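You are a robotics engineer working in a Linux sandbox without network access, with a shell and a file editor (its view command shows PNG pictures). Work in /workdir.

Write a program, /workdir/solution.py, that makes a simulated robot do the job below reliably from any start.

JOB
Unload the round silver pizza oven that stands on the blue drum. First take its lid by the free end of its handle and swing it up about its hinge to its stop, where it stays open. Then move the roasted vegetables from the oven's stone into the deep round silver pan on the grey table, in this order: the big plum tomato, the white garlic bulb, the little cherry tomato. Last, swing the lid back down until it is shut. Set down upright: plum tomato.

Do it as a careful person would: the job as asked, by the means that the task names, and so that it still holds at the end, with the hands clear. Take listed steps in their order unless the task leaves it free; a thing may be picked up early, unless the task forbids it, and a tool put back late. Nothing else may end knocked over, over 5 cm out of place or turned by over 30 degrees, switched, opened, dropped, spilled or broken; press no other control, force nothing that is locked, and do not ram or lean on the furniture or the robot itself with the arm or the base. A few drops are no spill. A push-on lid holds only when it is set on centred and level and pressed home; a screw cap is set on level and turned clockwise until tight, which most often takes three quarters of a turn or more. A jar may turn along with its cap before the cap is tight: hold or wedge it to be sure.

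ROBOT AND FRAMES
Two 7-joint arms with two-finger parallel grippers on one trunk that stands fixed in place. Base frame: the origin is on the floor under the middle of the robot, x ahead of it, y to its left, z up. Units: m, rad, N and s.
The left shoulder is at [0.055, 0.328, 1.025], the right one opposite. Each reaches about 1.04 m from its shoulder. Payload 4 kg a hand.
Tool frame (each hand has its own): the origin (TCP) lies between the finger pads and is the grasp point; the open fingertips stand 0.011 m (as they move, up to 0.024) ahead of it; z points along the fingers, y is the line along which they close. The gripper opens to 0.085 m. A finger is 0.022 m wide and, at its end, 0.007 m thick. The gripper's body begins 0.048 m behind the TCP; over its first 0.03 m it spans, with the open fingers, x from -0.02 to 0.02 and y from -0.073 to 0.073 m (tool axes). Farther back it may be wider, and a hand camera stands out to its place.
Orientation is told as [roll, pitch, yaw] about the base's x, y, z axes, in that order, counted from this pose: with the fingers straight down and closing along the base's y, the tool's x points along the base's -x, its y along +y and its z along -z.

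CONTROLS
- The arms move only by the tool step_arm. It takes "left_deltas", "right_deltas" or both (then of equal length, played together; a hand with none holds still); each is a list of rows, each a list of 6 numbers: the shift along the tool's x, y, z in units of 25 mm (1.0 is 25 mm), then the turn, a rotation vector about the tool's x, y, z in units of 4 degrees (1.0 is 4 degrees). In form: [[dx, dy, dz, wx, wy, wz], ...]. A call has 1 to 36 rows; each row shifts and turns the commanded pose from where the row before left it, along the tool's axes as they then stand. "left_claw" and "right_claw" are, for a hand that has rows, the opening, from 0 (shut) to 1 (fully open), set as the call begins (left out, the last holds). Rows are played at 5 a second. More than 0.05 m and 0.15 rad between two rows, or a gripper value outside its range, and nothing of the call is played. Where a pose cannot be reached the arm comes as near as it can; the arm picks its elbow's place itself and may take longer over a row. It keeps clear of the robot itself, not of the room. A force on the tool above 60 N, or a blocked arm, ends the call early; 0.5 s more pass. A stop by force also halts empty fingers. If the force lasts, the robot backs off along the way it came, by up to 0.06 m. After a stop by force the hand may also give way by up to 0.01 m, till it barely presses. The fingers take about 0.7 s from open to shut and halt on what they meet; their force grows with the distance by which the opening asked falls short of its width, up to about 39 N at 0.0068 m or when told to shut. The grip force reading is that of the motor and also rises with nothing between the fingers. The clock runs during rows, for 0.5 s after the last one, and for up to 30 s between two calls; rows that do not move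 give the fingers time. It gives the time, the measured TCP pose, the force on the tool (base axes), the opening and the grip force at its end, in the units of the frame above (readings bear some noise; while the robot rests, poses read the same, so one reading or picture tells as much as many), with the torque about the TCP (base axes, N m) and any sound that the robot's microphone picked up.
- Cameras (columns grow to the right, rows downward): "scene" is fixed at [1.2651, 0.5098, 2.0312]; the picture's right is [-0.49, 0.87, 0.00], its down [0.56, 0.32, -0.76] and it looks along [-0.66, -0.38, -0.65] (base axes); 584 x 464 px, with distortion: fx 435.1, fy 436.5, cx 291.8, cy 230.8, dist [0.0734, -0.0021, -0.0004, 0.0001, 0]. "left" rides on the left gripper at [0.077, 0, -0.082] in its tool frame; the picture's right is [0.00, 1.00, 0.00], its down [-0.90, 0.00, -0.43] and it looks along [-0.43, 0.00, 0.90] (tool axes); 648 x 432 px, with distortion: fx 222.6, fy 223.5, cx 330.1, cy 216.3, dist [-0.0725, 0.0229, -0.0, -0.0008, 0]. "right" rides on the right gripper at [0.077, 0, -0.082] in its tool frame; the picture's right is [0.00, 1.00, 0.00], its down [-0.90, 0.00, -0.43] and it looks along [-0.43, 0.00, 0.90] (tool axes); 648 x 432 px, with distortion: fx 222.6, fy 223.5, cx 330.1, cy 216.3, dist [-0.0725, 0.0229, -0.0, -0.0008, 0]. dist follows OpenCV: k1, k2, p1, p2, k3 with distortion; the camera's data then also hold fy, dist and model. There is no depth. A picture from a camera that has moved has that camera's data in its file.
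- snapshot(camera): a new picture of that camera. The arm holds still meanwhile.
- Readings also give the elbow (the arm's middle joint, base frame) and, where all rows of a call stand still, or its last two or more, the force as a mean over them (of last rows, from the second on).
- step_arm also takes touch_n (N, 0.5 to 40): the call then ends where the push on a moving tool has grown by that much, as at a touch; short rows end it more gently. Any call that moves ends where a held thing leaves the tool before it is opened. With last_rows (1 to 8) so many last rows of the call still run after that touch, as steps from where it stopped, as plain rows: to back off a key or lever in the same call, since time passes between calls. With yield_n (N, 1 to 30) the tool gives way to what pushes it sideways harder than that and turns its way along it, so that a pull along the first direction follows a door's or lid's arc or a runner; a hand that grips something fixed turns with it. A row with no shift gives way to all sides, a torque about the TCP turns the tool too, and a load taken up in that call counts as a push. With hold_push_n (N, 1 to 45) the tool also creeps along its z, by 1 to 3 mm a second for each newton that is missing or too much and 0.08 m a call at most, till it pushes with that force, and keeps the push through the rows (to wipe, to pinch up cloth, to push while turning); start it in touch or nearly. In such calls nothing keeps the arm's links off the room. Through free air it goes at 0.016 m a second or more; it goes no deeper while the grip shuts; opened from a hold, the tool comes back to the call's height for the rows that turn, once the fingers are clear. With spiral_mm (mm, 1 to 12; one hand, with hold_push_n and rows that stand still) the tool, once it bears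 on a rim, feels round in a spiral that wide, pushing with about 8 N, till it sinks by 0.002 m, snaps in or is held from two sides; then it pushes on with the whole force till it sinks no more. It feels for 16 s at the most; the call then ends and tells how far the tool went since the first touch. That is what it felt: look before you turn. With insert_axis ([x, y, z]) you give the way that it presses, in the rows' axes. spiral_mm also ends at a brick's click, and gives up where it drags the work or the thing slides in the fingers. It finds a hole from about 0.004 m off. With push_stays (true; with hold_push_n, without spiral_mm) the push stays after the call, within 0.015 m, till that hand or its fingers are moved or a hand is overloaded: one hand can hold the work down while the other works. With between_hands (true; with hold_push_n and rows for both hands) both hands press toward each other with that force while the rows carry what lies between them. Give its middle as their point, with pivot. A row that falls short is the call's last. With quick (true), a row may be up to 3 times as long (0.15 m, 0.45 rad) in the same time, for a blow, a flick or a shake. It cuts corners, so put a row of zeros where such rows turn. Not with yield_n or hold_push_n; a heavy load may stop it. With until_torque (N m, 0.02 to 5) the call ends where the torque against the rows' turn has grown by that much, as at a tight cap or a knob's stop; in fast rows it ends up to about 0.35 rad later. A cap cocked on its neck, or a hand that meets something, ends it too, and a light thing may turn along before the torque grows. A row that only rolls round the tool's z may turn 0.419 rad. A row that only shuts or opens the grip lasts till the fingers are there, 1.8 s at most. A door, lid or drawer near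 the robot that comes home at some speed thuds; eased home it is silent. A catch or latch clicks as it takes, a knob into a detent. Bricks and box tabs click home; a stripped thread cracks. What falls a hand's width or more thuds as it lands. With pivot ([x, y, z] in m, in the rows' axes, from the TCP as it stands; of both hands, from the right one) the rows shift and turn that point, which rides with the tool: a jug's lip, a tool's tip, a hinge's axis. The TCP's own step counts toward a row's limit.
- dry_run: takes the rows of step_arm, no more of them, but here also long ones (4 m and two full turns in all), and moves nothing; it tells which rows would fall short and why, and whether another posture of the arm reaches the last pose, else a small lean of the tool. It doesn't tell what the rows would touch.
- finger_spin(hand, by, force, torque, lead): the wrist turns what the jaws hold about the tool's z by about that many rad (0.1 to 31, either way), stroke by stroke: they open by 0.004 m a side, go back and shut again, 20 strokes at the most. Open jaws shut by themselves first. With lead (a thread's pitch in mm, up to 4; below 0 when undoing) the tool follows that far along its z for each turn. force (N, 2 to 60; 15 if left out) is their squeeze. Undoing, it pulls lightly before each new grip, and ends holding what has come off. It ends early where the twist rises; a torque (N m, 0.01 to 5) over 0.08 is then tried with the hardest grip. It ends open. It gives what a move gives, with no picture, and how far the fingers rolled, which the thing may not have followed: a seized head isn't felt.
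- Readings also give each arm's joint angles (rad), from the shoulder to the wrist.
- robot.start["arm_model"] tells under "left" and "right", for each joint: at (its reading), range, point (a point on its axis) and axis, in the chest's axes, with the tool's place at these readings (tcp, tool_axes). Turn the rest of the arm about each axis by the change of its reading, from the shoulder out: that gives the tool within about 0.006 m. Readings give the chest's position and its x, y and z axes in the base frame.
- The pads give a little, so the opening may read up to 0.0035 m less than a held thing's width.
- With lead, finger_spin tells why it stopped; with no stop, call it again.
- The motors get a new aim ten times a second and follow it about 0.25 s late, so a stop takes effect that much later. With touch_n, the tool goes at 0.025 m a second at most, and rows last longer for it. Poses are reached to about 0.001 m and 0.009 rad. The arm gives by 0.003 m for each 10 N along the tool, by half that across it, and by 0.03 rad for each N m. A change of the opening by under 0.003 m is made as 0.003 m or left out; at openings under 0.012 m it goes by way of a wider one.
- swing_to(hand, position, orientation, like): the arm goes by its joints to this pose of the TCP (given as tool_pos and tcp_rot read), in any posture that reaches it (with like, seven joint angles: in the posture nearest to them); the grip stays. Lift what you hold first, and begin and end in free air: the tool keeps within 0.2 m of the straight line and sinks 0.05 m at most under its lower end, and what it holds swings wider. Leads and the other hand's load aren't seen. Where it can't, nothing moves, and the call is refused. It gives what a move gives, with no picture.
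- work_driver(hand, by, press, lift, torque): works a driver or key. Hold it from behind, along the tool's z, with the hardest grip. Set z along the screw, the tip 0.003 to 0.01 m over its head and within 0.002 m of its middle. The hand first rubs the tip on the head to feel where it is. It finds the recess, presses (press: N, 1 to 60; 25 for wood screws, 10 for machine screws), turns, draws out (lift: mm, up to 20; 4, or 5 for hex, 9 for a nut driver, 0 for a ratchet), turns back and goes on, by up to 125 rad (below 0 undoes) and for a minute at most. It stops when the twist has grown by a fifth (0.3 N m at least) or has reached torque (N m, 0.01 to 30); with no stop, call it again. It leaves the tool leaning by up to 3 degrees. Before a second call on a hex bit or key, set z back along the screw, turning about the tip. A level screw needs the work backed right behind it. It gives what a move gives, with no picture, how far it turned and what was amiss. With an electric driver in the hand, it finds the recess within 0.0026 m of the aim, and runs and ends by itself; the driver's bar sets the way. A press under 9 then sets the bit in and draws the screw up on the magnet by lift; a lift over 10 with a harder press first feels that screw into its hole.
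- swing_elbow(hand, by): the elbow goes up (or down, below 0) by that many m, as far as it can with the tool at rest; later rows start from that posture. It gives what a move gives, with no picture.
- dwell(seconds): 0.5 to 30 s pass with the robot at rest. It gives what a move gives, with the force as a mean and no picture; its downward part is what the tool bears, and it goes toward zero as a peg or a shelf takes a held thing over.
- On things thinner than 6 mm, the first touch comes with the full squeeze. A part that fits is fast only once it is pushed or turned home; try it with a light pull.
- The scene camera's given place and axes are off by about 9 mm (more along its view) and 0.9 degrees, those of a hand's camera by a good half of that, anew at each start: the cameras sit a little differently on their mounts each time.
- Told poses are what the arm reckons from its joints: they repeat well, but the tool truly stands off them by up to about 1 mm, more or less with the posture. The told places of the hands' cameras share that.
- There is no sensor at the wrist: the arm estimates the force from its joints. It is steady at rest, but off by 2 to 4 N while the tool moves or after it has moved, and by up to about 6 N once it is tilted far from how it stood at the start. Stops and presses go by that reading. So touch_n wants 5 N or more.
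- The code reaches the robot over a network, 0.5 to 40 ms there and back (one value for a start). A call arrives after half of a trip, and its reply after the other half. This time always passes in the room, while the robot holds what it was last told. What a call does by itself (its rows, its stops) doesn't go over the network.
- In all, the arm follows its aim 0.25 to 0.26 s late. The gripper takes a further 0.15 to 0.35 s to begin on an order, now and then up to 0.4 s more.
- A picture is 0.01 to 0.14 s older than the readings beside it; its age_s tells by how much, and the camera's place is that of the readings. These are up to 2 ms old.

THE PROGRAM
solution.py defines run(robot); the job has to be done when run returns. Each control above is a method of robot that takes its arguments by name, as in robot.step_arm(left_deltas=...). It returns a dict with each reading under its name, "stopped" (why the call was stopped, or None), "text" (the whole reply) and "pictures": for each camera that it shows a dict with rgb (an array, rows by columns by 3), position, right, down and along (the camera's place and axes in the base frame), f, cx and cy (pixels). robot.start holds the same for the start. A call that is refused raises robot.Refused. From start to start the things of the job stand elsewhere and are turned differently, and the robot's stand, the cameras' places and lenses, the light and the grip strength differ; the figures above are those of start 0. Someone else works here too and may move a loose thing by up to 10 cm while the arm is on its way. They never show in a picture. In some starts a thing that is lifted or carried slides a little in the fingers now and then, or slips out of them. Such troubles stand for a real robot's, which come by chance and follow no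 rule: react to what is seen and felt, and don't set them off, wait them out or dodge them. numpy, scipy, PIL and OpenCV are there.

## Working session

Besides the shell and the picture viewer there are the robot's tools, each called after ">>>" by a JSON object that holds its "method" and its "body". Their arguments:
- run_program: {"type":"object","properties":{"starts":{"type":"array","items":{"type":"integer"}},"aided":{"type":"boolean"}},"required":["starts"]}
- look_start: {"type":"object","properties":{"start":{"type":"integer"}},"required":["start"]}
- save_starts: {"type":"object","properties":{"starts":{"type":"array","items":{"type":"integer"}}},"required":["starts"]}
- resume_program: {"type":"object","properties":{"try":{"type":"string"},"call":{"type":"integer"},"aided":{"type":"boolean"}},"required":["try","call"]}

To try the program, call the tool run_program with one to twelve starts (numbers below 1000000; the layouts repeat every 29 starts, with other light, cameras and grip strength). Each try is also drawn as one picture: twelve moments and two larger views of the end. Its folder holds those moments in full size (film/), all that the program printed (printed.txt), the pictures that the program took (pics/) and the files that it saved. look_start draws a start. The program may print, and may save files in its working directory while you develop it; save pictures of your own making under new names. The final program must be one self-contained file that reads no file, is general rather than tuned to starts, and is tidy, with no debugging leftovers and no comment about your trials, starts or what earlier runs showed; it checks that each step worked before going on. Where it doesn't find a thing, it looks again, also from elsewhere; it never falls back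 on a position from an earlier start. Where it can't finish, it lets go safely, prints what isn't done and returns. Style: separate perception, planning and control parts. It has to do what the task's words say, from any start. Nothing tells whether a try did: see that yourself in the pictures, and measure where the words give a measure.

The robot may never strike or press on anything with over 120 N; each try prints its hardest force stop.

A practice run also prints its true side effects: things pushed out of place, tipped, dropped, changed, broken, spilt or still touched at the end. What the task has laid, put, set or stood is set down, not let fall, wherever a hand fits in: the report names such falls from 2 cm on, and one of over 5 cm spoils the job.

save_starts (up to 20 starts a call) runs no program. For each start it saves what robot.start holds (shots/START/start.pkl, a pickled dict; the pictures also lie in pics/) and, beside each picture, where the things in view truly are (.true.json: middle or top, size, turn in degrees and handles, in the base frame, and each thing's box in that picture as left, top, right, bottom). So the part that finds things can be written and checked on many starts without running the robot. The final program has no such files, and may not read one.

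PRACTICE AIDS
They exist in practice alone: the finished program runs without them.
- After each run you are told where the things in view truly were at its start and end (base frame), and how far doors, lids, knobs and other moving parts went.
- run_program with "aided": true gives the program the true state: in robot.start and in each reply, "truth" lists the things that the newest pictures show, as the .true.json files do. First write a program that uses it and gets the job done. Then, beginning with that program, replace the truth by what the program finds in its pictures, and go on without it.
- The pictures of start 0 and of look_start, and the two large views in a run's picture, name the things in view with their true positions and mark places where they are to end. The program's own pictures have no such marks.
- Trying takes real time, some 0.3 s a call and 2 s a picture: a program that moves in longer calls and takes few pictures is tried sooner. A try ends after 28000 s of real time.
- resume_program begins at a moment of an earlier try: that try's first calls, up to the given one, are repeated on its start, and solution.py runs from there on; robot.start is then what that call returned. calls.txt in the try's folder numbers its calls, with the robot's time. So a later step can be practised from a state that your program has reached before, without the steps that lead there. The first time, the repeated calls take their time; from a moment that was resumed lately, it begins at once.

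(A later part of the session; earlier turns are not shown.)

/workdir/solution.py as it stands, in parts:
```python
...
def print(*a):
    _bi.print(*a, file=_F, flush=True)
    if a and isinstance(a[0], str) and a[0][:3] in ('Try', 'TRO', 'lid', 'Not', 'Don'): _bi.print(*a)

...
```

View /tmp/m.png

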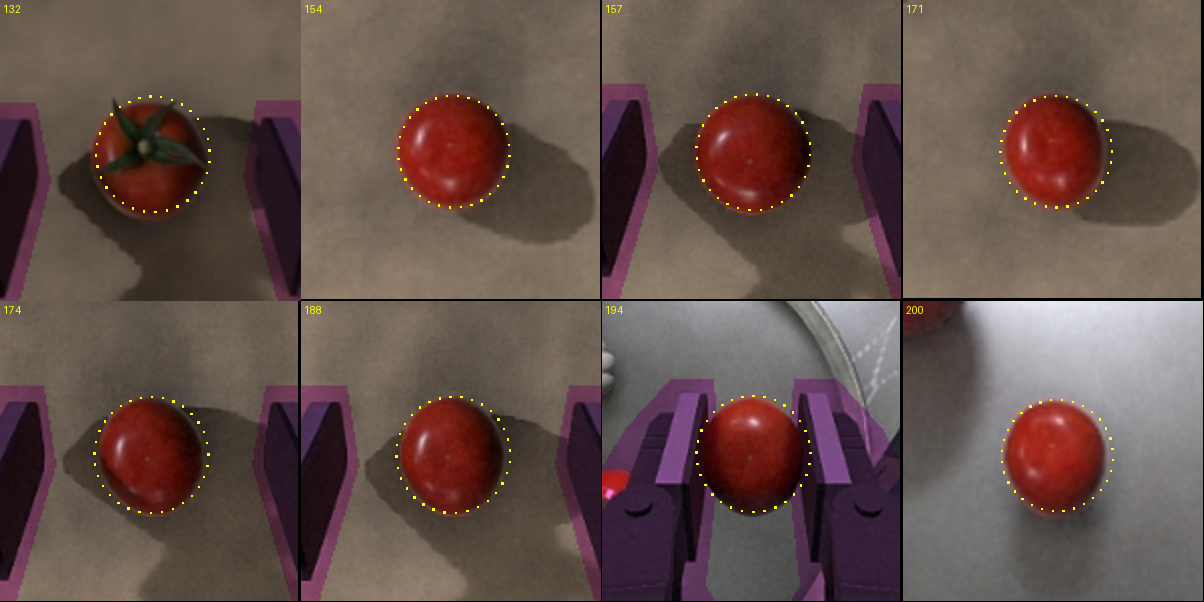

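```bash
cd /workdir; cat > dev/e6.py <<'E'
import numpy as np, cv2
def width(robot,h):
    p=robot.snapshot(camera=h)['pictures'][h]; im=np.asarray(p['rgb']).astype(np.float32)[200:340,260:400]
    im=cv2.resize(im,None,fx=4,fy=4,interpolation=cv2.INTER_CUBIC); m=(im[...,0]+4)>1.7*(im[...,1]+4)
    n,l,s,c=cv2.connectedComponentsWithStats(m.astype(np.uint8)); i=1+np.argmax(s[1:,4]); return (s[i,2]/4,s[i,3]/4,np.round(c[i]/4,1).tolist())
def grip(robot,h,w,rows=3):
    r=robot.step_arm(**{h+'_deltas':[[0]*6]*rows,h+'_claw':w/0.085}); return r
def show(r,h): return f"{r[h+'_finger_gap']}/{r[h+'_grasp_force']}"+(' STOP' if r['stopped'] else '')
def run(robot):
    h='right'; print('px',width(robot,h))
    for w in ASKS:
        r=grip(robot,h,w); t=r['text'][:300] if r['stopped'] else ''; a=show(r,h); b=show(robot.dwell(seconds=0.5),h); grip(robot,h,0.06)
        print(w,a,b,'px',width(robot,h),t)
ASKS=(0.0295,0.029,0.0285,0.028,0.0275,0.027,0.0265,0.026,0.0255,0.025)
E
cp dev/e6.py solution.py
```

```text
(no output)
```

>>> {"method": "resume_program", "body": {"try": "022_start11", "call": 157, "aided": true}}

```text
start 11: the program ran to its end; ended at 351 s after 41 calls; force stops 0; side effects: cherry tomato broken; plum tomato was dropped, not set down; picture: runs/023_start11/film.png
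truly, at the start (base frame, m): pizza oven lid middle [0.615, -0.189, 1.183], turned to -0.0 degrees (shut 0.0, open 58.0); deep pizza pan middle [0.596, 0.27, 0.92], turned -154.0 degrees; oven gas knob middle [0.532, -0.561, 0.949], turned to -0.0 degrees (shut 0.0, open 180.0); crumpled paper towel middle [0.615, -0.468, 0.872], its own corners [[0.564, -0.435, 0.869], [0.557, -0.486, 0.869], [0.665, -0.502, 0.869], [0.673, -0.451, 0.868]], 99% lying open; slicer carriage middle [0.634, 0.564, 1.09], slid to 0.0 (shut 0.0, open 0.13); slicer gauge plate middle [0.58, 0.683, 1.069], slid to 0.0 (shut 0.0, open 0.008); slicer food pusher middle [0.664, 0.633, 1.102], slid to -0.0 (shut 0.0, open 0.15)
truly, at the end (base frame, m): pizza oven lid middle [0.748, -0.367, 1.366], turned to 57.8 degrees (shut 0.0, open 58.0); plum tomato middle [0.568, 0.248, 0.933]; deep pizza pan middle [0.596, 0.27, 0.92], turned -154.0 degrees; garlic bulb middle [0.627, 0.328, 0.935], turned 36.0 degrees; cherry tomato middle [0.749, -0.263, 1.057], turned 14.0 degrees; shortening tub middle [1.085, -0.345, 1.168], turned -120.0 degrees; yeast jar middle [1.052, -0.068, 1.115], turned -30.0 degrees; annatto jar middle [1.052, -0.068, 1.246], turned -120.0 degrees; oven thermometer needle middle [0.403, -0.076, 0.928], turned to 13.0 degrees (shut 0.0, open 250.0); black padded pouch middle [1.019, 0.081, 1.067]; slicer gauge plate middle [0.58, 0.683, 1.069], slid to 0.0 (shut 0.0, open 0.008)
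truly, parts that move: pizza oven lid turns from 0 (shut) to 58 (open) degrees: -0 at the start, -0 to 58 on the way, 57.8 at the end; oven gas knob turns from 0 (shut) to 180 (open) degrees: -0 at the start, -0 to -0 on the way, -0 at the end; slicer carriage slides from 0 (shut) to 130 (open) mm: 0 at the start, 0 to 0 on the way, 0 at the end; slicer gauge plate slides from 0 (shut) to 8 (open) mm: 0 at the start, 0 to 0 on the way, 0 at the end; slicer food pusher slides from 0 (shut) to 150 (open) mm: -0 at the start, -0 to -0 on the way, -0 at the end; slicer thickness knob turns from 0 (shut) to 180 (open) degrees: 0 at the start, 0 to 0 on the way, 0 at the end; oven thermometer needle turns from 0 (shut) to 250 (open) degrees: 13 at the start, 13 to 13 on the way, 13 at the end
px (np.float64(58.25), np.float64(59.5), [69.1, 67.5])
0.0295 0.0295/0.2 0.0295/0.1 px (np.float64(58.5), np.float64(59.75), [69.5, 67.4]) 
0.029 0.0288/0.4 0.0288/0.0 px (np.float64(58.25), np.float64(59.75), [68.6, 67.1]) 
0.0285 0.0288/0.0 0.0288/0.1 px (np.float64(58.25), np.float64(59.5), [68.9, 67.0]) 
0.028 0.0281/0.7 0.0281/0.6 px (np.float64(58.75), np.float64(59.25), [67.8, 66.6]) 
0.0275 0.0284/0.6 0.0284/0.4 px (np.float64(58.5), np.float64(59.25), [67.8, 66.7]) 
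0.027 0.0328/1.8 STOP 0.0272/0.1 px (np.float64(55.75), np.float64(59.0), [68.3, 66.2]) time: 330.1
left_tool_pos: [0.1651, 0.6418, 1.2332]
left_tcp_rot: [-0.269, -0.354, 1.571]
left_contact_force: [-0.6, 0.8, -1.7]
left_mean force: [-0.52, 0.84, -1.69]
left_wrist_torque: [0.05, 0.01, -0.07]
left_finger_gap: 0.0848
left_grasp_force: 0.0
left_joint angles: [0.403, -0.66, 0.684, 1.564, 0
0.0265 0.0268/1.5 0.0268/0.9 px (np.float64(55.25), np.float64(59.0), [68.0, 66.2]) 
0.026 0.0259/0.2 STOP 0.0259/0.3 px (np.float64(53.25), np.float64(59.0), [68.4, 65.7]) time: 339.5
left_tool_pos: [0.1651, 0.6418, 1.2332]
left_tcp_rot: [-0.269, -0.354, 1.571]
left_contact_force: [-0.4, 0.9, -1.7]
left_mean force: [-0.48, 0.82, -1.69]
left_wrist_torque: [0.05, 0.03, -0.07]
left_finger_gap: 0.0848
left_grasp_force: 0.1
left_joint angles: [0.403, -0.66, 0.684, 1.564, 0
0.0255 0.0259/0.4 0.0259/0.1 px (np.float64(53.0), np.float64(59.0), [67.9, 65.6]) 
0.025 0.0256/1.0 0.0256/1.3 px (np.float64(53.0), np.float64(58.75), [68.0, 65.5])
```

```bash
cd /workdir; cat runs/023_start11/calls.txt | tail -42 | tr '\n' ';'; cat > dev/e6.py <<'E'
import numpy as np, cv2, time
def width(robot,h):
    p=robot.snapshot(camera=h)['pictures'][h]; im=np.asarray(p['rgb']).astype(np.float32)[200:340,260:400]
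    im=cv2.resize(im,None,fx=4,fy=4,interpolation=cv2.INTER_CUBIC); m=(im[...,0]+4)>1.7*(im[...,1]+4)
    n,l,s,c=cv2.connectedComponentsWithStats(m.astype(np.uint8)); i=1+np.argmax(s[1:,4]); return float(s[i,2]/4)
def grip(robot,h,w,rows=3):
    return robot.step_arm(**{h+'_deltas':[[0]*6]*rows,h+'_claw':w/0.085})
def show(r,h): return f"{r['time']}:{r[h+'_finger_gap']}/{r[h+'_grasp_force']}"+(' STOP '+r['stopped'] if r['stopped'] else '')
def run(robot):
    h='right'; print('px',width(robot,h))
    r=robot.dry_run(right_deltas=[[0]*6]); print(list(r),r['text'][:200])
    for w in (0.028,0.0275,0.027,0.0265,0.026):
        t=grip(robot,h,0.085)['time']
        r=robot.step_arm(right_deltas=[[0,0,-0.004,0,0,0]],right_claw=w/0.085); out=[show(r,h)]
        for i in range(5): out.append(show(robot.dwell(seconds=0.5),h))
        grip(robot,h,0.06); print(w,t,*out,'px',width(robot,h))
E
cp dev/e6.py solution.py
```

```text
157 305.1 s snapshot;158 305.2 s snapshot;159 307.0 s step_arm;160 308.0 s dwell;161 309.7 s step_arm;162 309.8 s snapshot;163 311.5 s step_arm;164 312.5 s dwell;165 314.3 s step_arm;166 314.3 s snapshot;167 316.1 s step_arm;168 317.1 s dwell;169 318.8 s step_arm;170 318.9 s snapshot;171 320.6 s step_arm;172 321.6 s dwell;173 323.4 s step_arm;174 323.4 s snapshot;175 325.1 s step_arm;176 326.2 s dwell;177 327.9 s step_arm;178 327.9 s snapshot;179 330.1 s step_arm;180 331.1 s dwell;181 332.8 s step_arm;182 332.9 s snapshot;183 334.6 s step_arm;184 335.7 s dwell;185 337.4 s step_arm;186 337.4 s snapshot;187 339.5 s step_arm;188 340.5 s dwell;189 342.1 s step_arm;190 342.1 s snapshot;191 343.6 s step_arm;192 344.7 s dwell;193 346.4 s step_arm;194 346.4 s snapshot;195 348.0 s step_arm;196 349.0 s dwell;197 350.8 s step_arm;198 350.8 s snapshot;
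```

>>> {"method": "resume_program", "body": {"try": "022_start11", "call": 157, "aided": false}}

```text
start 11: the program ran to its end; ended at 355 s after 47 calls; force stops 0; side effects: plum tomato was dropped, not set down; picture: runs/024_start11/film.png
truly, at the start (base frame, m): pizza oven lid middle [0.615, -0.189, 1.183], turned to -0.0 degrees (shut 0.0, open 58.0); deep pizza pan middle [0.596, 0.27, 0.92], turned -154.0 degrees; oven gas knob middle [0.532, -0.561, 0.949], turned to -0.0 degrees (shut 0.0, open 180.0); crumpled paper towel middle [0.615, -0.468, 0.872], its own corners [[0.564, -0.435, 0.869], [0.557, -0.486, 0.869], [0.665, -0.502, 0.869], [0.673, -0.451, 0.868]], 99% lying open; slicer carriage middle [0.634, 0.564, 1.09], slid to 0.0 (shut 0.0, open 0.13); slicer gauge plate middle [0.58, 0.683, 1.069], slid to 0.0 (shut 0.0, open 0.008); slicer food pusher middle [0.664, 0.633, 1.102], slid to -0.0 (shut 0.0, open 0.15)
truly, at the end (base frame, m): pizza oven lid middle [0.748, -0.367, 1.366], turned to 57.8 degrees (shut 0.0, open 58.0); plum tomato middle [0.568, 0.248, 0.933]; deep pizza pan middle [0.596, 0.27, 0.92], turned -154.0 degrees; garlic bulb middle [0.627, 0.328, 0.935], turned 36.0 degrees; cherry tomato middle [0.749, -0.262, 1.057], turned 17.0 degrees; shortening tub middle [1.085, -0.345, 1.168], turned -120.0 degrees; yeast jar middle [1.052, -0.068, 1.115], turned -30.0 degrees; annatto jar middle [1.052, -0.068, 1.246], turned -120.0 degrees; black padded pouch middle [1.019, 0.081, 1.067]; slicer gauge plate middle [0.58, 0.683, 1.069], slid to 0.0 (shut 0.0, open 0.008)
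truly, parts that move: pizza oven lid turns from 0 (shut) to 58 (open) degrees: -0 at the start, -0 to 57.8 on the way, 57.8 at the end; oven gas knob turns from 0 (shut) to 180 (open) degrees: -0 at the start, -0 to -0 on the way, -0 at the end; slicer carriage slides from 0 (shut) to 130 (open) mm: 0 at the start, 0 to 0 on the way, 0 at the end; slicer gauge plate slides from 0 (shut) to 8 (open) mm: 0 at the start, 0 to 0 on the way, 0 at the end; slicer food pusher slides from 0 (shut) to 150 (open) mm: -0 at the start, -0 to -0 on the way, -0 at the end
px 58.5
['stopped', 'text', 'every row is in reach', 'pictures'] every row is in reach
0.028 306.8 308.3:0.0288/0.8 309.4:0.0288/0.5 310.4:0.0288/0.4 311.4:0.0288/0.2 312.4:0.0288/0.3 313.5:0.0288/0.0 px 58.25
0.0275 317.0 318.5:0.0284/0.5 319.6:0.0284/0.4 320.6:0.0284/0.2 321.6:0.0284/0.1 322.6:0.0284/0.1 323.7:0.0284/0.6 px 58.25
0.027 327.0 328.3:0.0281/1.5 329.4:0.0281/1.2 330.4:0.0281/0.9 331.4:0.0281/1.2 332.5:0.0281/0.7 333.5:0.0281/0.9 px 58.5
0.0265 336.8 338.3:0.0275/2.0 339.4:0.0275/2.7 340.4:0.0275/2.1 341.4:0.0275/2.5 342.5:0.0275/2.6 343.5:0.0275/1.8 px 58.25
0.026 346.8 348.3:0.0268/4.0 349.4:0.0272/4.2 350.4:0.0272/4.4 351.4:0.0272/4.1 352.5:0.0272/4.5 353.5:0.0272/4.5 px 58.25
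```

```bash
cd /workdir; python3 - <<'E'
s=open('dev/e6.py').read()
s=s[:s.index("    r=robot.dry_run")]+'''    for mode in ('move','zero'):
      for w in (0.0275,0.027,0.0268,0.0265,0.0272,0.027,0.0266,0.0262,0.027,0.0274,0.0265,0.027):
        t=grip(robot,h,0.06)['time']
        r=robot.step_arm(right_deltas=[[0,0,-0.004,0,0,0]],right_claw=w/0.085) if mode=='move' else grip(robot,h,w)
        out=[show(r,h),show(robot.dwell(seconds=0.5),h)]
        print(mode,w,t,*out)
        if r['stopped']: grip(robot,h,0.06); print('px',width(robot,h))
      grip(robot,h,0.06); print('px',width(robot,h))
'''
open('dev/e6.py','w').write(s)
E
cp dev/e6.py solution.py
```

```text
(no output)
```

>>> {"method": "resume_program", "body": {"try": "022_start11", "call": 157, "aided": false}}

```text
start 11: the program ran to its end; ended at 410 s after 77 calls; force stops 0; side effects: cherry tomato broken; plum tomato was dropped, not set down; picture: runs/025_start11/film.png
truly, at the start (base frame, m): pizza oven lid middle [0.615, -0.189, 1.183], turned to -0.0 degrees (shut 0.0, open 58.0); deep pizza pan middle [0.596, 0.27, 0.92], turned -154.0 degrees; oven gas knob middle [0.532, -0.561, 0.949], turned to -0.0 degrees (shut 0.0, open 180.0); crumpled paper towel middle [0.615, -0.468, 0.872], its own corners [[0.564, -0.435, 0.869], [0.557, -0.486, 0.869], [0.665, -0.502, 0.869], [0.673, -0.451, 0.868]], 99% lying open; slicer carriage middle [0.634, 0.564, 1.09], slid to 0.0 (shut 0.0, open 0.13); slicer gauge plate middle [0.58, 0.683, 1.069], slid to 0.0 (shut 0.0, open 0.008); slicer food pusher middle [0.664, 0.633, 1.102], slid to -0.0 (shut 0.0, open 0.15)
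truly, at the end (base frame, m): pizza oven lid middle [0.748, -0.367, 1.366], turned to 57.8 degrees (shut 0.0, open 58.0); plum tomato middle [0.568, 0.248, 0.933]; deep pizza pan middle [0.596, 0.27, 0.92], turned -154.0 degrees; garlic bulb middle [0.627, 0.328, 0.935], turned 36.0 degrees; cherry tomato middle [0.749, -0.263, 1.057], turned 13.0 degrees; shortening tub middle [1.085, -0.345, 1.168], turned -120.0 degrees; yeast jar middle [1.052, -0.068, 1.115], turned -30.0 degrees; annatto jar middle [1.052, -0.068, 1.246], turned -120.0 degrees; black padded pouch middle [1.019, 0.081, 1.067]; slicer gauge plate middle [0.58, 0.683, 1.069], slid to 0.0 (shut 0.0, open 0.008)
truly, parts that move: pizza oven lid turns from 0 (shut) to 58 (open) degrees: -0 at the start, -0 to 57.8 on the way, 57.8 at the end; oven gas knob turns from 0 (shut) to 180 (open) degrees: -0 at the start, -0 to -0 on the way, -0 at the end; slicer carriage slides from 0 (shut) to 130 (open) mm: 0 at the start, 0 to 0 on the way, 0 at the end; slicer gauge plate slides from 0 (shut) to 8 (open) mm: 0 at the start, 0 to 0 on the way, 0 at the end; slicer food pusher slides from 0 (shut) to 150 (open) mm: -0 at the start, -0 to -0 on the way, -0 at the end
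px 58.5
move 0.0275 306.4 307.9:0.0272/3.9 308.9:0.0272/3.5
move 0.027 310.7 312.0:0.0275/2.2 313.0:0.0275/1.3
move 0.0268 314.8 316.1:0.0275/1.8 317.1:0.0275/2.2
move 0.0265 318.9 320.2:0.0275/2.7 321.2:0.0275/2.5
move 0.0272 322.9 324.3:0.0281/1.5 325.3:0.0281/2.2
move 0.027 327.0 328.2:0.0275/1.8 329.2:0.0275/1.3
move 0.0266 330.9 332.1:0.0275/1.9 333.1:0.0275/2.1
move 0.0262 334.8 336.4:0.0256/20.9 337.4:0.0265/0.1
move 0.027 339.3 340.7:0.0272/0.2 341.7:0.0272/0.2
move 0.0274 343.4 344.8:0.0272/0.0 345.8:0.0272/0.1
move 0.0265 347.3 348.4:0.0265/0.6 349.5:0.0265/0.7
move 0.027 351.2 352.4:0.0275/0.1 353.4:0.0275/0.1
px 53.75
zero 0.0275 356.3 358.0:0.0275/0.0 359.1:0.0275/0.1
zero 0.027 360.8 362.5:0.0275/0.0 363.6:0.0275/0.1
zero 0.0268 365.5 367.0:0.0268/0.4 368.0:0.0268/0.0
zero 0.0265 369.8 371.5:0.0268/0.3 372.6:0.0268/0.6
zero 0.0272 374.3 376.0:0.0275/0.1 377.0:0.0275/0.1
zero 0.027 378.6 380.3:0.0268/0.1 381.3:0.0268/0.0
zero 0.0266 382.9 384.4:0.0268/0.1 385.4:0.0268/0.0
zero 0.0262 387.2 388.9:0.0265/0.5 389.9:0.0265/0.9
zero 0.027 391.7 393.4:0.0272/0.0 394.4:0.0272/0.1
zero 0.0274 396.2 397.9:0.0272/0.0 398.9:0.0272/0.0
zero 0.0265 400.9 402.6:0.0265/0.9 403.6:0.0265/0.6
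zero 0.027 405.4 406.9:0.0272/0.1 407.9:0.0272/0.2
px 53.75
```

```bash
cd /workdir; python3 - <<'E'
s=open('dev/e6.py').read()
s=s[:s.index("    for mode in")]+'''    for w in (0.025,)*16+(0.0254,)*6+(0.0245,0.024,0.0235,0.023,0.0225,0.022,0.021,0.020):
        r=grip(robot,h,w); out=[show(r,h),show(robot.dwell(seconds=0.5),h)]; grip(robot,h,0.06)
        print(w,*out,*(['px',width(robot,h)] if r['stopped'] or w<0.025 else []))
'''
open('dev/e6.py','w').write(s)
E
cp dev/e6.py solution.py
```

```text
(no output)
```

>>> {"method": "resume_program", "body": {"try": "022_start11", "call": 157, "aided": false}}

```text
start 11: the program ran to its end; ended at 445 s after 100 calls; force stops 0; side effects: cherry tomato broken; plum tomato was dropped, not set down; picture: runs/026_start11/film.png
truly, at the start (base frame, m): pizza oven lid middle [0.615, -0.189, 1.183], turned to -0.0 degrees (shut 0.0, open 58.0); deep pizza pan middle [0.596, 0.27, 0.92], turned -154.0 degrees; oven gas knob middle [0.532, -0.561, 0.949], turned to -0.0 degrees (shut 0.0, open 180.0); crumpled paper towel middle [0.615, -0.468, 0.872], its own corners [[0.564, -0.435, 0.869], [0.557, -0.486, 0.869], [0.665, -0.502, 0.869], [0.673, -0.451, 0.868]], 99% lying open; slicer carriage middle [0.634, 0.564, 1.09], slid to 0.0 (shut 0.0, open 0.13); slicer gauge plate middle [0.58, 0.683, 1.069], slid to 0.0 (shut 0.0, open 0.008); slicer food pusher middle [0.664, 0.633, 1.102], slid to -0.0 (shut 0.0, open 0.15)
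truly, at the end (base frame, m): pizza oven lid middle [0.748, -0.367, 1.366], turned to 57.8 degrees (shut 0.0, open 58.0); plum tomato middle [0.568, 0.248, 0.933]; deep pizza pan middle [0.596, 0.27, 0.92], turned -154.0 degrees; garlic bulb middle [0.627, 0.328, 0.935], turned 36.0 degrees; cherry tomato middle [0.751, -0.263, 1.057], turned 13.0 degrees; shortening tub middle [1.085, -0.345, 1.168], turned -120.0 degrees; yeast jar middle [1.052, -0.068, 1.115], turned -30.0 degrees; annatto jar middle [1.052, -0.068, 1.246], turned -120.0 degrees; black padded pouch middle [1.019, 0.081, 1.067]; slicer gauge plate middle [0.58, 0.683, 1.069], slid to 0.0 (shut 0.0, open 0.008)
truly, parts that move: pizza oven lid turns from 0 (shut) to 58 (open) degrees: -0 at the start, -0 to 57.8 on the way, 57.8 at the end; oven gas knob turns from 0 (shut) to 180 (open) degrees: -0 at the start, -0 to -0 on the way, -0 at the end; slicer carriage slides from 0 (shut) to 130 (open) mm: 0 at the start, 0 to 0 on the way, 0 at the end; slicer gauge plate slides from 0 (shut) to 8 (open) mm: 0 at the start, 0 to 0 on the way, 0 at the end; slicer food pusher slides from 0 (shut) to 150 (open) mm: -0 at the start, -0 to -0 on the way, -0 at the end
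px 58.5
0.025 307.0:0.0272/4.3 308.0:0.0272/4.5
0.025 312.2:0.0268/5.4 313.2:0.0268/5.3
0.025 317.6:0.034/1.1 318.6:0.0265/3.7
0.025 321.9:0.0259/2.2 322.9:0.0259/2.2
0.025 326.4:0.0259/2.8 327.4:0.0259/2.1
0.025 331.2:0.0281/0.1 STOP stopped in row 3 (right hand): the held thing left the tool; the commanded pose is now the measured one 332.3:0.0252/0.0 px 51.75
0.025 336.2:0.0252/0.0 337.2:0.0252/0.0
0.025 340.5:0.0256/0.3 341.5:0.0252/0.2
0.025 345.0:0.0252/0.2 346.0:0.0252/0.0
0.025 349.5:0.0252/0.1 350.5:0.0252/0.2
0.025 353.9:0.0256/0.0 355.0:0.0256/0.1
0.025 358.4:0.0256/0.1 359.5:0.0256/0.0
0.025 362.9:0.0256/0.0 364.0:0.0256/0.1
0.025 367.4:0.0256/0.0 368.5:0.0256/0.1
0.025 372.1:0.0252/0.6 373.2:0.0252/1.2
0.025 376.6:0.0252/0.4 377.7:0.0252/0.4
0.0254 380.9:0.0256/0.5 382.0:0.0256/0.8
0.0254 385.2:0.0256/0.0 386.3:0.0256/1.1
0.0254 389.7:0.0256/0.2 390.8:0.0256/0.8
0.0254 394.4:0.0259/0.1 395.4:0.0259/0.1
0.0254 398.9:0.0259/0.5 399.9:0.0259/0.1
0.0254 403.2:0.0259/0.1 404.2:0.0259/0.0
0.0245 407.9:0.0248/1.2 STOP stopped in row 3 (right hand): the held thing left the tool; the commanded pose is now the measured one 409.0:0.0252/0.7 px 51.25
0.024 412.3:0.0248/1.0 413.3:0.0248/0.8 px 51.0
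0.0235 417.4:0.0245/0.8 STOP stopped in row 3 (right hand): the held thing left the tool; the commanded pose is now the measured one 418.4:0.0245/0.7 px 50.0
0.023 422.3:0.0239/0.9 STOP stopped in row 3 (right hand): the held thing left the tool; the commanded pose is now the measured one 423.3:0.0236/1.3 px 49.5
0.0225 427.3:0.0236/2.5 428.4:0.0236/1.9 px 49.25
0.022 432.2:0.0232/2.6 STOP stopped in row 3 (right hand): the held thing left the tool; the commanded pose is now the measured one 433.3:0.0232/2.2 px 49.0
0.021 437.0:0.0229/3.5 438.0:0.0229/3.3 px 48.75
0.02 442.2:0.022/7.3 443.3:0.022/8.0 px 48.5
```

```bash
cd /workdir; for r in 023 024 025 026; do echo; echo == $r; awk 'NR>=157 {if (p!="" && $4=="step_arm") printf "%.1f ", $2-p; else if ($4=="dwell") printf "d "; else if ($4=="snapshot") printf "| "; p=$2}' runs/${r}_start11/calls.txt; done; echo; head -3 runs/026_start11/calls.txt; ls runs/026_start11 runs/026_start11/film
```

```text
== 023
| | 1.8 d 1.7 | 1.7 d 1.8 | 1.8 d 1.7 | 1.7 d 1.8 | 1.7 d 1.7 | 2.2 d 1.7 | 1.7 d 1.7 | 2.1 d 1.6 | 1.5 d 1.7 | 1.6 d 1.8 | 
== 024
| | 1.6 1.5 d d d d d 1.7 | 1.8 1.5 d d d d d 1.7 | 1.6 1.3 d d d d d 1.7 | 1.6 1.5 d d d d d 1.7 | 1.6 1.5 d d d d d 1.7 | 
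== 025
| | 1.2 1.5 d 1.8 1.3 d 1.8 1.3 d 1.8 1.3 d 1.7 1.4 d 1.7 1.2 d 1.7 1.2 d 1.7 1.6 d 1.9 1.4 d 1.7 1.4 d 1.5 1.1 d 1.7 1.2 d 1.7 | 1.2 1.7 d 1.7 1.7 d 1.9 1.5 d 1.8 1.7 d 1.7 1.7 d 1.6 1.7 d 1.6 1.5 d 1.8 1.7 d 1.8 1.7 d 1.8 1.7 d 2.0 1.7 d 1.8 1.5 d 1.6 | 
== 026
| | 1.8 d 1.7 2.5 d 1.7 2.7 d 1.5 1.8 d 1.7 1.8 d 1.7 2.1 d 1.7 | 2.2 d 1.5 1.8 d 1.7 1.8 d 1.7 1.8 d 1.7 1.7 d 1.7 1.7 d 1.7 1.7 d 1.7 1.7 d 1.7 1.9 d 1.7 1.7 d 1.5 1.7 d 1.5 1.7 d 1.7 1.7 d 1.5 2.1 d 1.8 1.7 d 1.6 1.7 d 1.8 1.9 d 1.5 | 1.8 d 1.8 | 2.3 d 1.8 | 2.1 d 1.8 | 2.2 d 1.7 | 2.1 d 1.9 | 1.8 d 1.8 | 2.4 d 1.7 | 
1 1.4 s snapshot
2 7.7 s swing_to
3 7.7 s snapshot
runs/026_start11:
calls.txt
film
film.png
pics
printed.txt
solution.py

runs/026_start11/film:
00_305s.png
01_322s.png
02_322s.png
03_340s.png
04_358s.png
05_378s.png
06_378s.png
07_399s.png
08_420s.png
09_443s.png
10_443s.png
11_445s.png
```

```bash
cd /workdir/dev; ls -la; wc -l p*.py; cat build.sh; cat p1_model.py
```

```text
total 324
drwxr-xr-x 2 agent agent  4096 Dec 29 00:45 .
drwxr-xr-x 8 agent agent  4096 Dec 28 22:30 ..
-rw-r--r-- 1 agent agent  4960 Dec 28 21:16 aid.py
-rw-r--r-- 1 agent agent   372 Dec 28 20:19 aid_lid.py
-rw-r--r-- 1 agent agent   633 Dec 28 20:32 aid_truth.py
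-rw-r--r-- 1 agent agent  2008 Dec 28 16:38 ba.py
-rw-r--r-- 1 agent agent   111 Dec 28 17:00 build.sh
-rw-r--r-- 1 agent agent  2407 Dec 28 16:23 cam.py
-rw-r--r-- 1 agent agent   746 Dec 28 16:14 e1.py
-rw-r--r-- 1 agent agent  1673 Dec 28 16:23 e2.py
-rw-r--r-- 1 agent agent  2027 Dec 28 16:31 e3.py
-rw-r--r-- 1 agent agent   888 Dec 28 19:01 e4.py
-rw-r--r-- 1 agent agent   628 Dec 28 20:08 e5.py
-rw-r--r-- 1 agent agent   929 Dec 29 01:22 e6.py
-rw-r--r-- 1 agent agent  3124 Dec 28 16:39 efit.py
-rw-r--r-- 1 agent agent   311 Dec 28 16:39 g0.py
-rw-r--r-- 1 agent agent   718 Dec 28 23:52 inject.py
-rw-r--r-- 1 agent agent  1668 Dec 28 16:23 kin.py
-rw-r--r-- 1 agent agent   513 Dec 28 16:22 mont.py
-rw-r--r-- 1 agent agent  7153 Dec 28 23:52 p1_model.py
-rw-r--r-- 1 agent agent 32339 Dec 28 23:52 p2_percep.py
-rw-r--r-- 1 agent agent 30937 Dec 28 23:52 p3_plan.py
-rw-r--r-- 1 agent agent 23638 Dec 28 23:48 p4_ctrl.py
-rw-r--r-- 1 agent agent  4350 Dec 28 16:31 plan0.py
-rw-r--r-- 1 agent agent  1278 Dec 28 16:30 room.py
-rw-r--r-- 1 agent agent 94067 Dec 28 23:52 sol.py
-rw-r--r-- 1 agent agent  1373 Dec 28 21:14 t.py
-rw-r--r-- 1 agent agent   292 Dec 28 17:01 t2.py
-rw-r--r-- 1 agent agent  1024 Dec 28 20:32 t3.py
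-rw-r--r-- 1 agent agent   790 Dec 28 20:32 t4.py
-rw-r--r-- 1 agent agent  1257 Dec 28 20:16 t5.py
-rw-r--r-- 1 agent agent   905 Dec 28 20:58 t6.py
-rw-r--r-- 1 agent agent  1160 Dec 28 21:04 t7.py
-rw-r--r-- 1 agent agent  1591 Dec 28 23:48 t8.py
-rw-r--r-- 1 agent agent   871 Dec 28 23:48 t9.py
-rw-r--r-- 1 agent agent  2621 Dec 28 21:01 tt.py
-rw-r--r-- 1 agent agent  2763 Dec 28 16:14 xlib.py
  180 p1_model.py
  634 p2_percep.py
  573 p3_plan.py
  521 p4_ctrl.py
   68 plan0.py
 1976 total
cd /workdir; cat dev/p1_model.py dev/p2_percep.py $(ls dev/p3_plan.py dev/p4_ctrl.py 2>/dev/null) > dev/sol.py
"""Unload the pizza oven: open its lid, move three vegetables to the pan, shut the lid.

The file has four parts: the shapes of the things, perception, planning and control.
Lengths are in metres and angles in radians; poses are in the robot's base frame.
"""
import copy
from contextlib import suppress
from dataclasses import dataclass, field, replace
from functools import reduce

import cv2
import numpy as np
from scipy.optimize import least_squares
from scipy.spatial.transform import Rotation

# ======================================================================================
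# Shapes of the things
# ======================================================================================

UP = np.array([0.0, 0.0, 1.0])

# The oven, in its own frame: origin on the floor under its axis, x to its front, z up.
HINGE = np.array([-0.269, 0.0, 1.073])
LID_STOP, LID_TOLERANCE = np.radians(58.0), np.radians(1.5)
LID_RADIUS, LID_FOOT = 0.252, 1.089
LID_SHOULDER_RADIUS, LID_SHOULDER_HEIGHT, LID_ROUNDING = 0.206, 1.173, 0.046
LID_TOP = LID_SHOULDER_HEIGHT + LID_ROUNDING
LID_RIM_RADIUS, LID_RIM_HEIGHT = 0.268, 1.075
LID_VENTS = np.array([[-0.112, -0.115, LID_TOP], [-0.150, -0.048, LID_TOP], [-0.167, 0.027, LID_TOP]])
HANDLE_ROOT = np.array([0.2787, -0.136, 1.0405])
HANDLE_END = np.array([0.3604, -0.136, 1.020])
HANDLE_RADIUS = 0.0135
BODY_RADIUS = 0.226
LABEL_HEIGHT, LABEL_HALF_HEIGHT, LABEL_HALF_ANGLE = 0.935, 0.034, 0.312
STONE_RADIUS, STONE_HEIGHT = 0.205, 1.044
FLANGE_INNER, FLANGE_OUTER, FLANGE_HEIGHT = 0.221, 0.246, 1.068
DRUM_RADIUS, DRUM_HEIGHT = 0.30, 0.88

PAN_RADIUS, PAN_RIM_HEIGHT = 0.178, 0.936
PAN_FLOOR_RADIUS, PAN_FLOOR = 0.164, 0.909
TABLE_HEIGHT = 0.905

# The furniture round the oven as keep-out shapes, in a frame that has the oven's origin and
# runs along the walls. Boxes are (low corner, high corner), posts are (x, y, radius, top).
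ROOM_TURN = np.radians(-127.0)
ROOM_BOXES = np.array([
    [[-0.17, 0.27, 0.0], [0.35, 1.10, TABLE_HEIGHT]],    # grey table
    [[-0.11, 0.67, 0.0], [0.19, 1.09, 1.24]],            # slicer
    [[0.35, -0.50, 0.0], [0.575, 1.60, 1.05]],           # counter
    [[0.36, 0.21, 0.0], [0.50, 0.95, 1.095]],            # flat things on the counter
    [[0.495, 0.585, 0.0], [0.565, 0.815, 1.117]],        # roll of bags
    [[0.36, 0.95, 0.0], [0.62, 1.60, 1.25]],             # tub and crate
    [[-3.0, -1.00, 0.0], [3.0, -0.43, 3.0]],             # wall
    [[0.35, -0.50, 0.0], [0.55, -0.41, 3.0]],            # post in the wall
    [[-3.0, -0.50, 0.0], [-1.05, 0.35, 1.45]],           # bench along the wall
])
ROOM_POSTS = np.array([
    [0.468, -0.147, 0.095, 1.29], [0.435, 0.130, 0.05, 1.315],      # tub, stacked jars
    [0.515, 0.300, 0.05, 1.305], [0.510, 0.245, 0.025, 1.28],       # thermos and its handle
    [0.451, 0.386, 0.04, 1.16], [0.0, 0.0, DRUM_RADIUS, DRUM_HEIGHT],   # tin, drum
])
PAN_ZONE = np.array([[-0.30, 0.21, 0.0], [0.33, 0.73, PAN_RIM_HEIGHT]])     # wherever the pan may be

# The robot's own trunk, in the base frame.
TRUNK_BOXES = np.array([
    [[-0.12, -0.44, 0.0], [0.15, 0.44, 0.80]],           # plate under the arms
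    [[-0.08, -0.04, 0.0], [0.0, 0.04, 1.50]],            # mast
    [[-0.11, -0.09, 1.46], [0.05, 0.09, 1.60]],          # head
    [[-2.00, -2.00, 0.0], [-0.40, 2.00, 3.00]],          # the unseen space behind it
])


@dataclass(frozen=True)
class Kind:
    """A kind of vegetable; its body is close to an ellipsoid that rests on its foot."""
    name: str
    red: bool
    radius: float
    half_height: float
    waist: float        # height of the widest part above the foot
    grip: float         # the opening to ask for: it holds, and does not bruise
    upright: bool = False

    @property
    def opening(self):
        """The opening with which the fingers come to it."""
        return min(2 * self.radius + 0.03, 0.085)


PLUM = Kind("plum tomato", True, 0.0235, 0.024, 0.024, 0.041, upright=True)
GARLIC = Kind("garlic bulb", False, 0.0275, 0.019, 0.017, 0.036)
CHERRY = Kind("cherry tomato", True, 0.0148, 0.0135, 0.0135, 0.0265)
VEGETABLES = (PLUM, GARLIC, CHERRY)
GARLIC_SECTION = np.array([[0.026, 0.002], [0.022, 0.009], [0.017, 0.014], [0.011, 0.018]])    # from its middle


def unit(v):
    v = np.asarray(v, float)
    return v / np.maximum(np.linalg.norm(v, axis=-1, keepdims=True), 1e-12)


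def turn(axis, angle):
    """Rotation matrix (or a stack of them) about an axis."""
    vector = unit(axis) * np.asarray(angle, float)[..., None]
    return Rotation.from_rotvec(vector.reshape(-1, 3)).as_matrix().reshape(vector.shape + (3,))


def frame(z, y):
    """Axes (as columns) with the given z and a y as near as may be to the given one."""
    z = unit(z)
    y = unit(y - z * np.sum(y * z, axis=-1, keepdims=True))
    return np.stack([np.cross(y, z), y, z], axis=-1)


def heading(angle):
    angle = np.asarray(angle, float)
    return np.stack([np.cos(angle), np.sin(angle), np.zeros_like(angle)], axis=-1)


def level(point, height):
    """The point(s) moved to a height."""
    point = np.asarray(point, float)
    return np.concatenate([point[..., :2], np.full(point.shape[:-1] + (1,), height)], axis=-1)


def flat_distance(a, b):
    return np.linalg.norm(np.asarray(a)[..., :2] - np.asarray(b)[..., :2], axis=-1)


class Oven:
    """Where the oven stands and which way it faces."""

    def __init__(self, x, y, yaw):
        self.place = np.array([x, y, yaw], float)
        self.centre = np.array([x, y, 0.0])
        self.axes = turn(UP, yaw)
        self.front = self.axes[:, 0]
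        self.hinge_axis = -self.axes[:, 1]
        self.hinge = self.point(HINGE)

    def point(self, local):
        return self.centre + np.asarray(local) @ self.axes.T

    def swung(self, points, angle):
        """Where points of the shut lid go when it is raised by the angle."""
        return self.hinge + (points - self.hinge) @ turn(self.hinge_axis, angle).T

    def lid_point(self, local, angle):
        return self.swung(self.point(local), angle)

    def lid_angle(self, point, local):
        """The lid's angle that brings its point `local` nearest to `point`."""
        now, shut = point - self.hinge, local - HINGE
        return np.arctan2(now[2], now @ self.front) - np.arctan2(shut[2], shut[0])


@dataclass
class Ground:
    """A level surface within `reach` of its middle; bears(points) tells under which points it lies free."""
    middle: np.ndarray
    reach: float
    bears: object
    clutter: float = 0.0    # by how much a likeness has to be better here to be believed


@dataclass
class Vegetable:
    """A vegetable with the middle of its body and, where it was seen, the way its stem points."""
    kind: Kind
    centre: np.ndarray
    stem: np.ndarray = None

    def lean(self):
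        return 0.0 if self.stem is None else np.arccos(np.clip(self.stem[2], -1.0, 1.0))

    def righting(self, most=np.radians(100.0)):
        """The turn towards upright, for a kind that has to stand so."""
        if not self.kind.upright or self.lean() < np.radians(12.0):
            return np.eye(3)
        return turn(np.cross(self.stem, UP), min(self.lean(), most))
```

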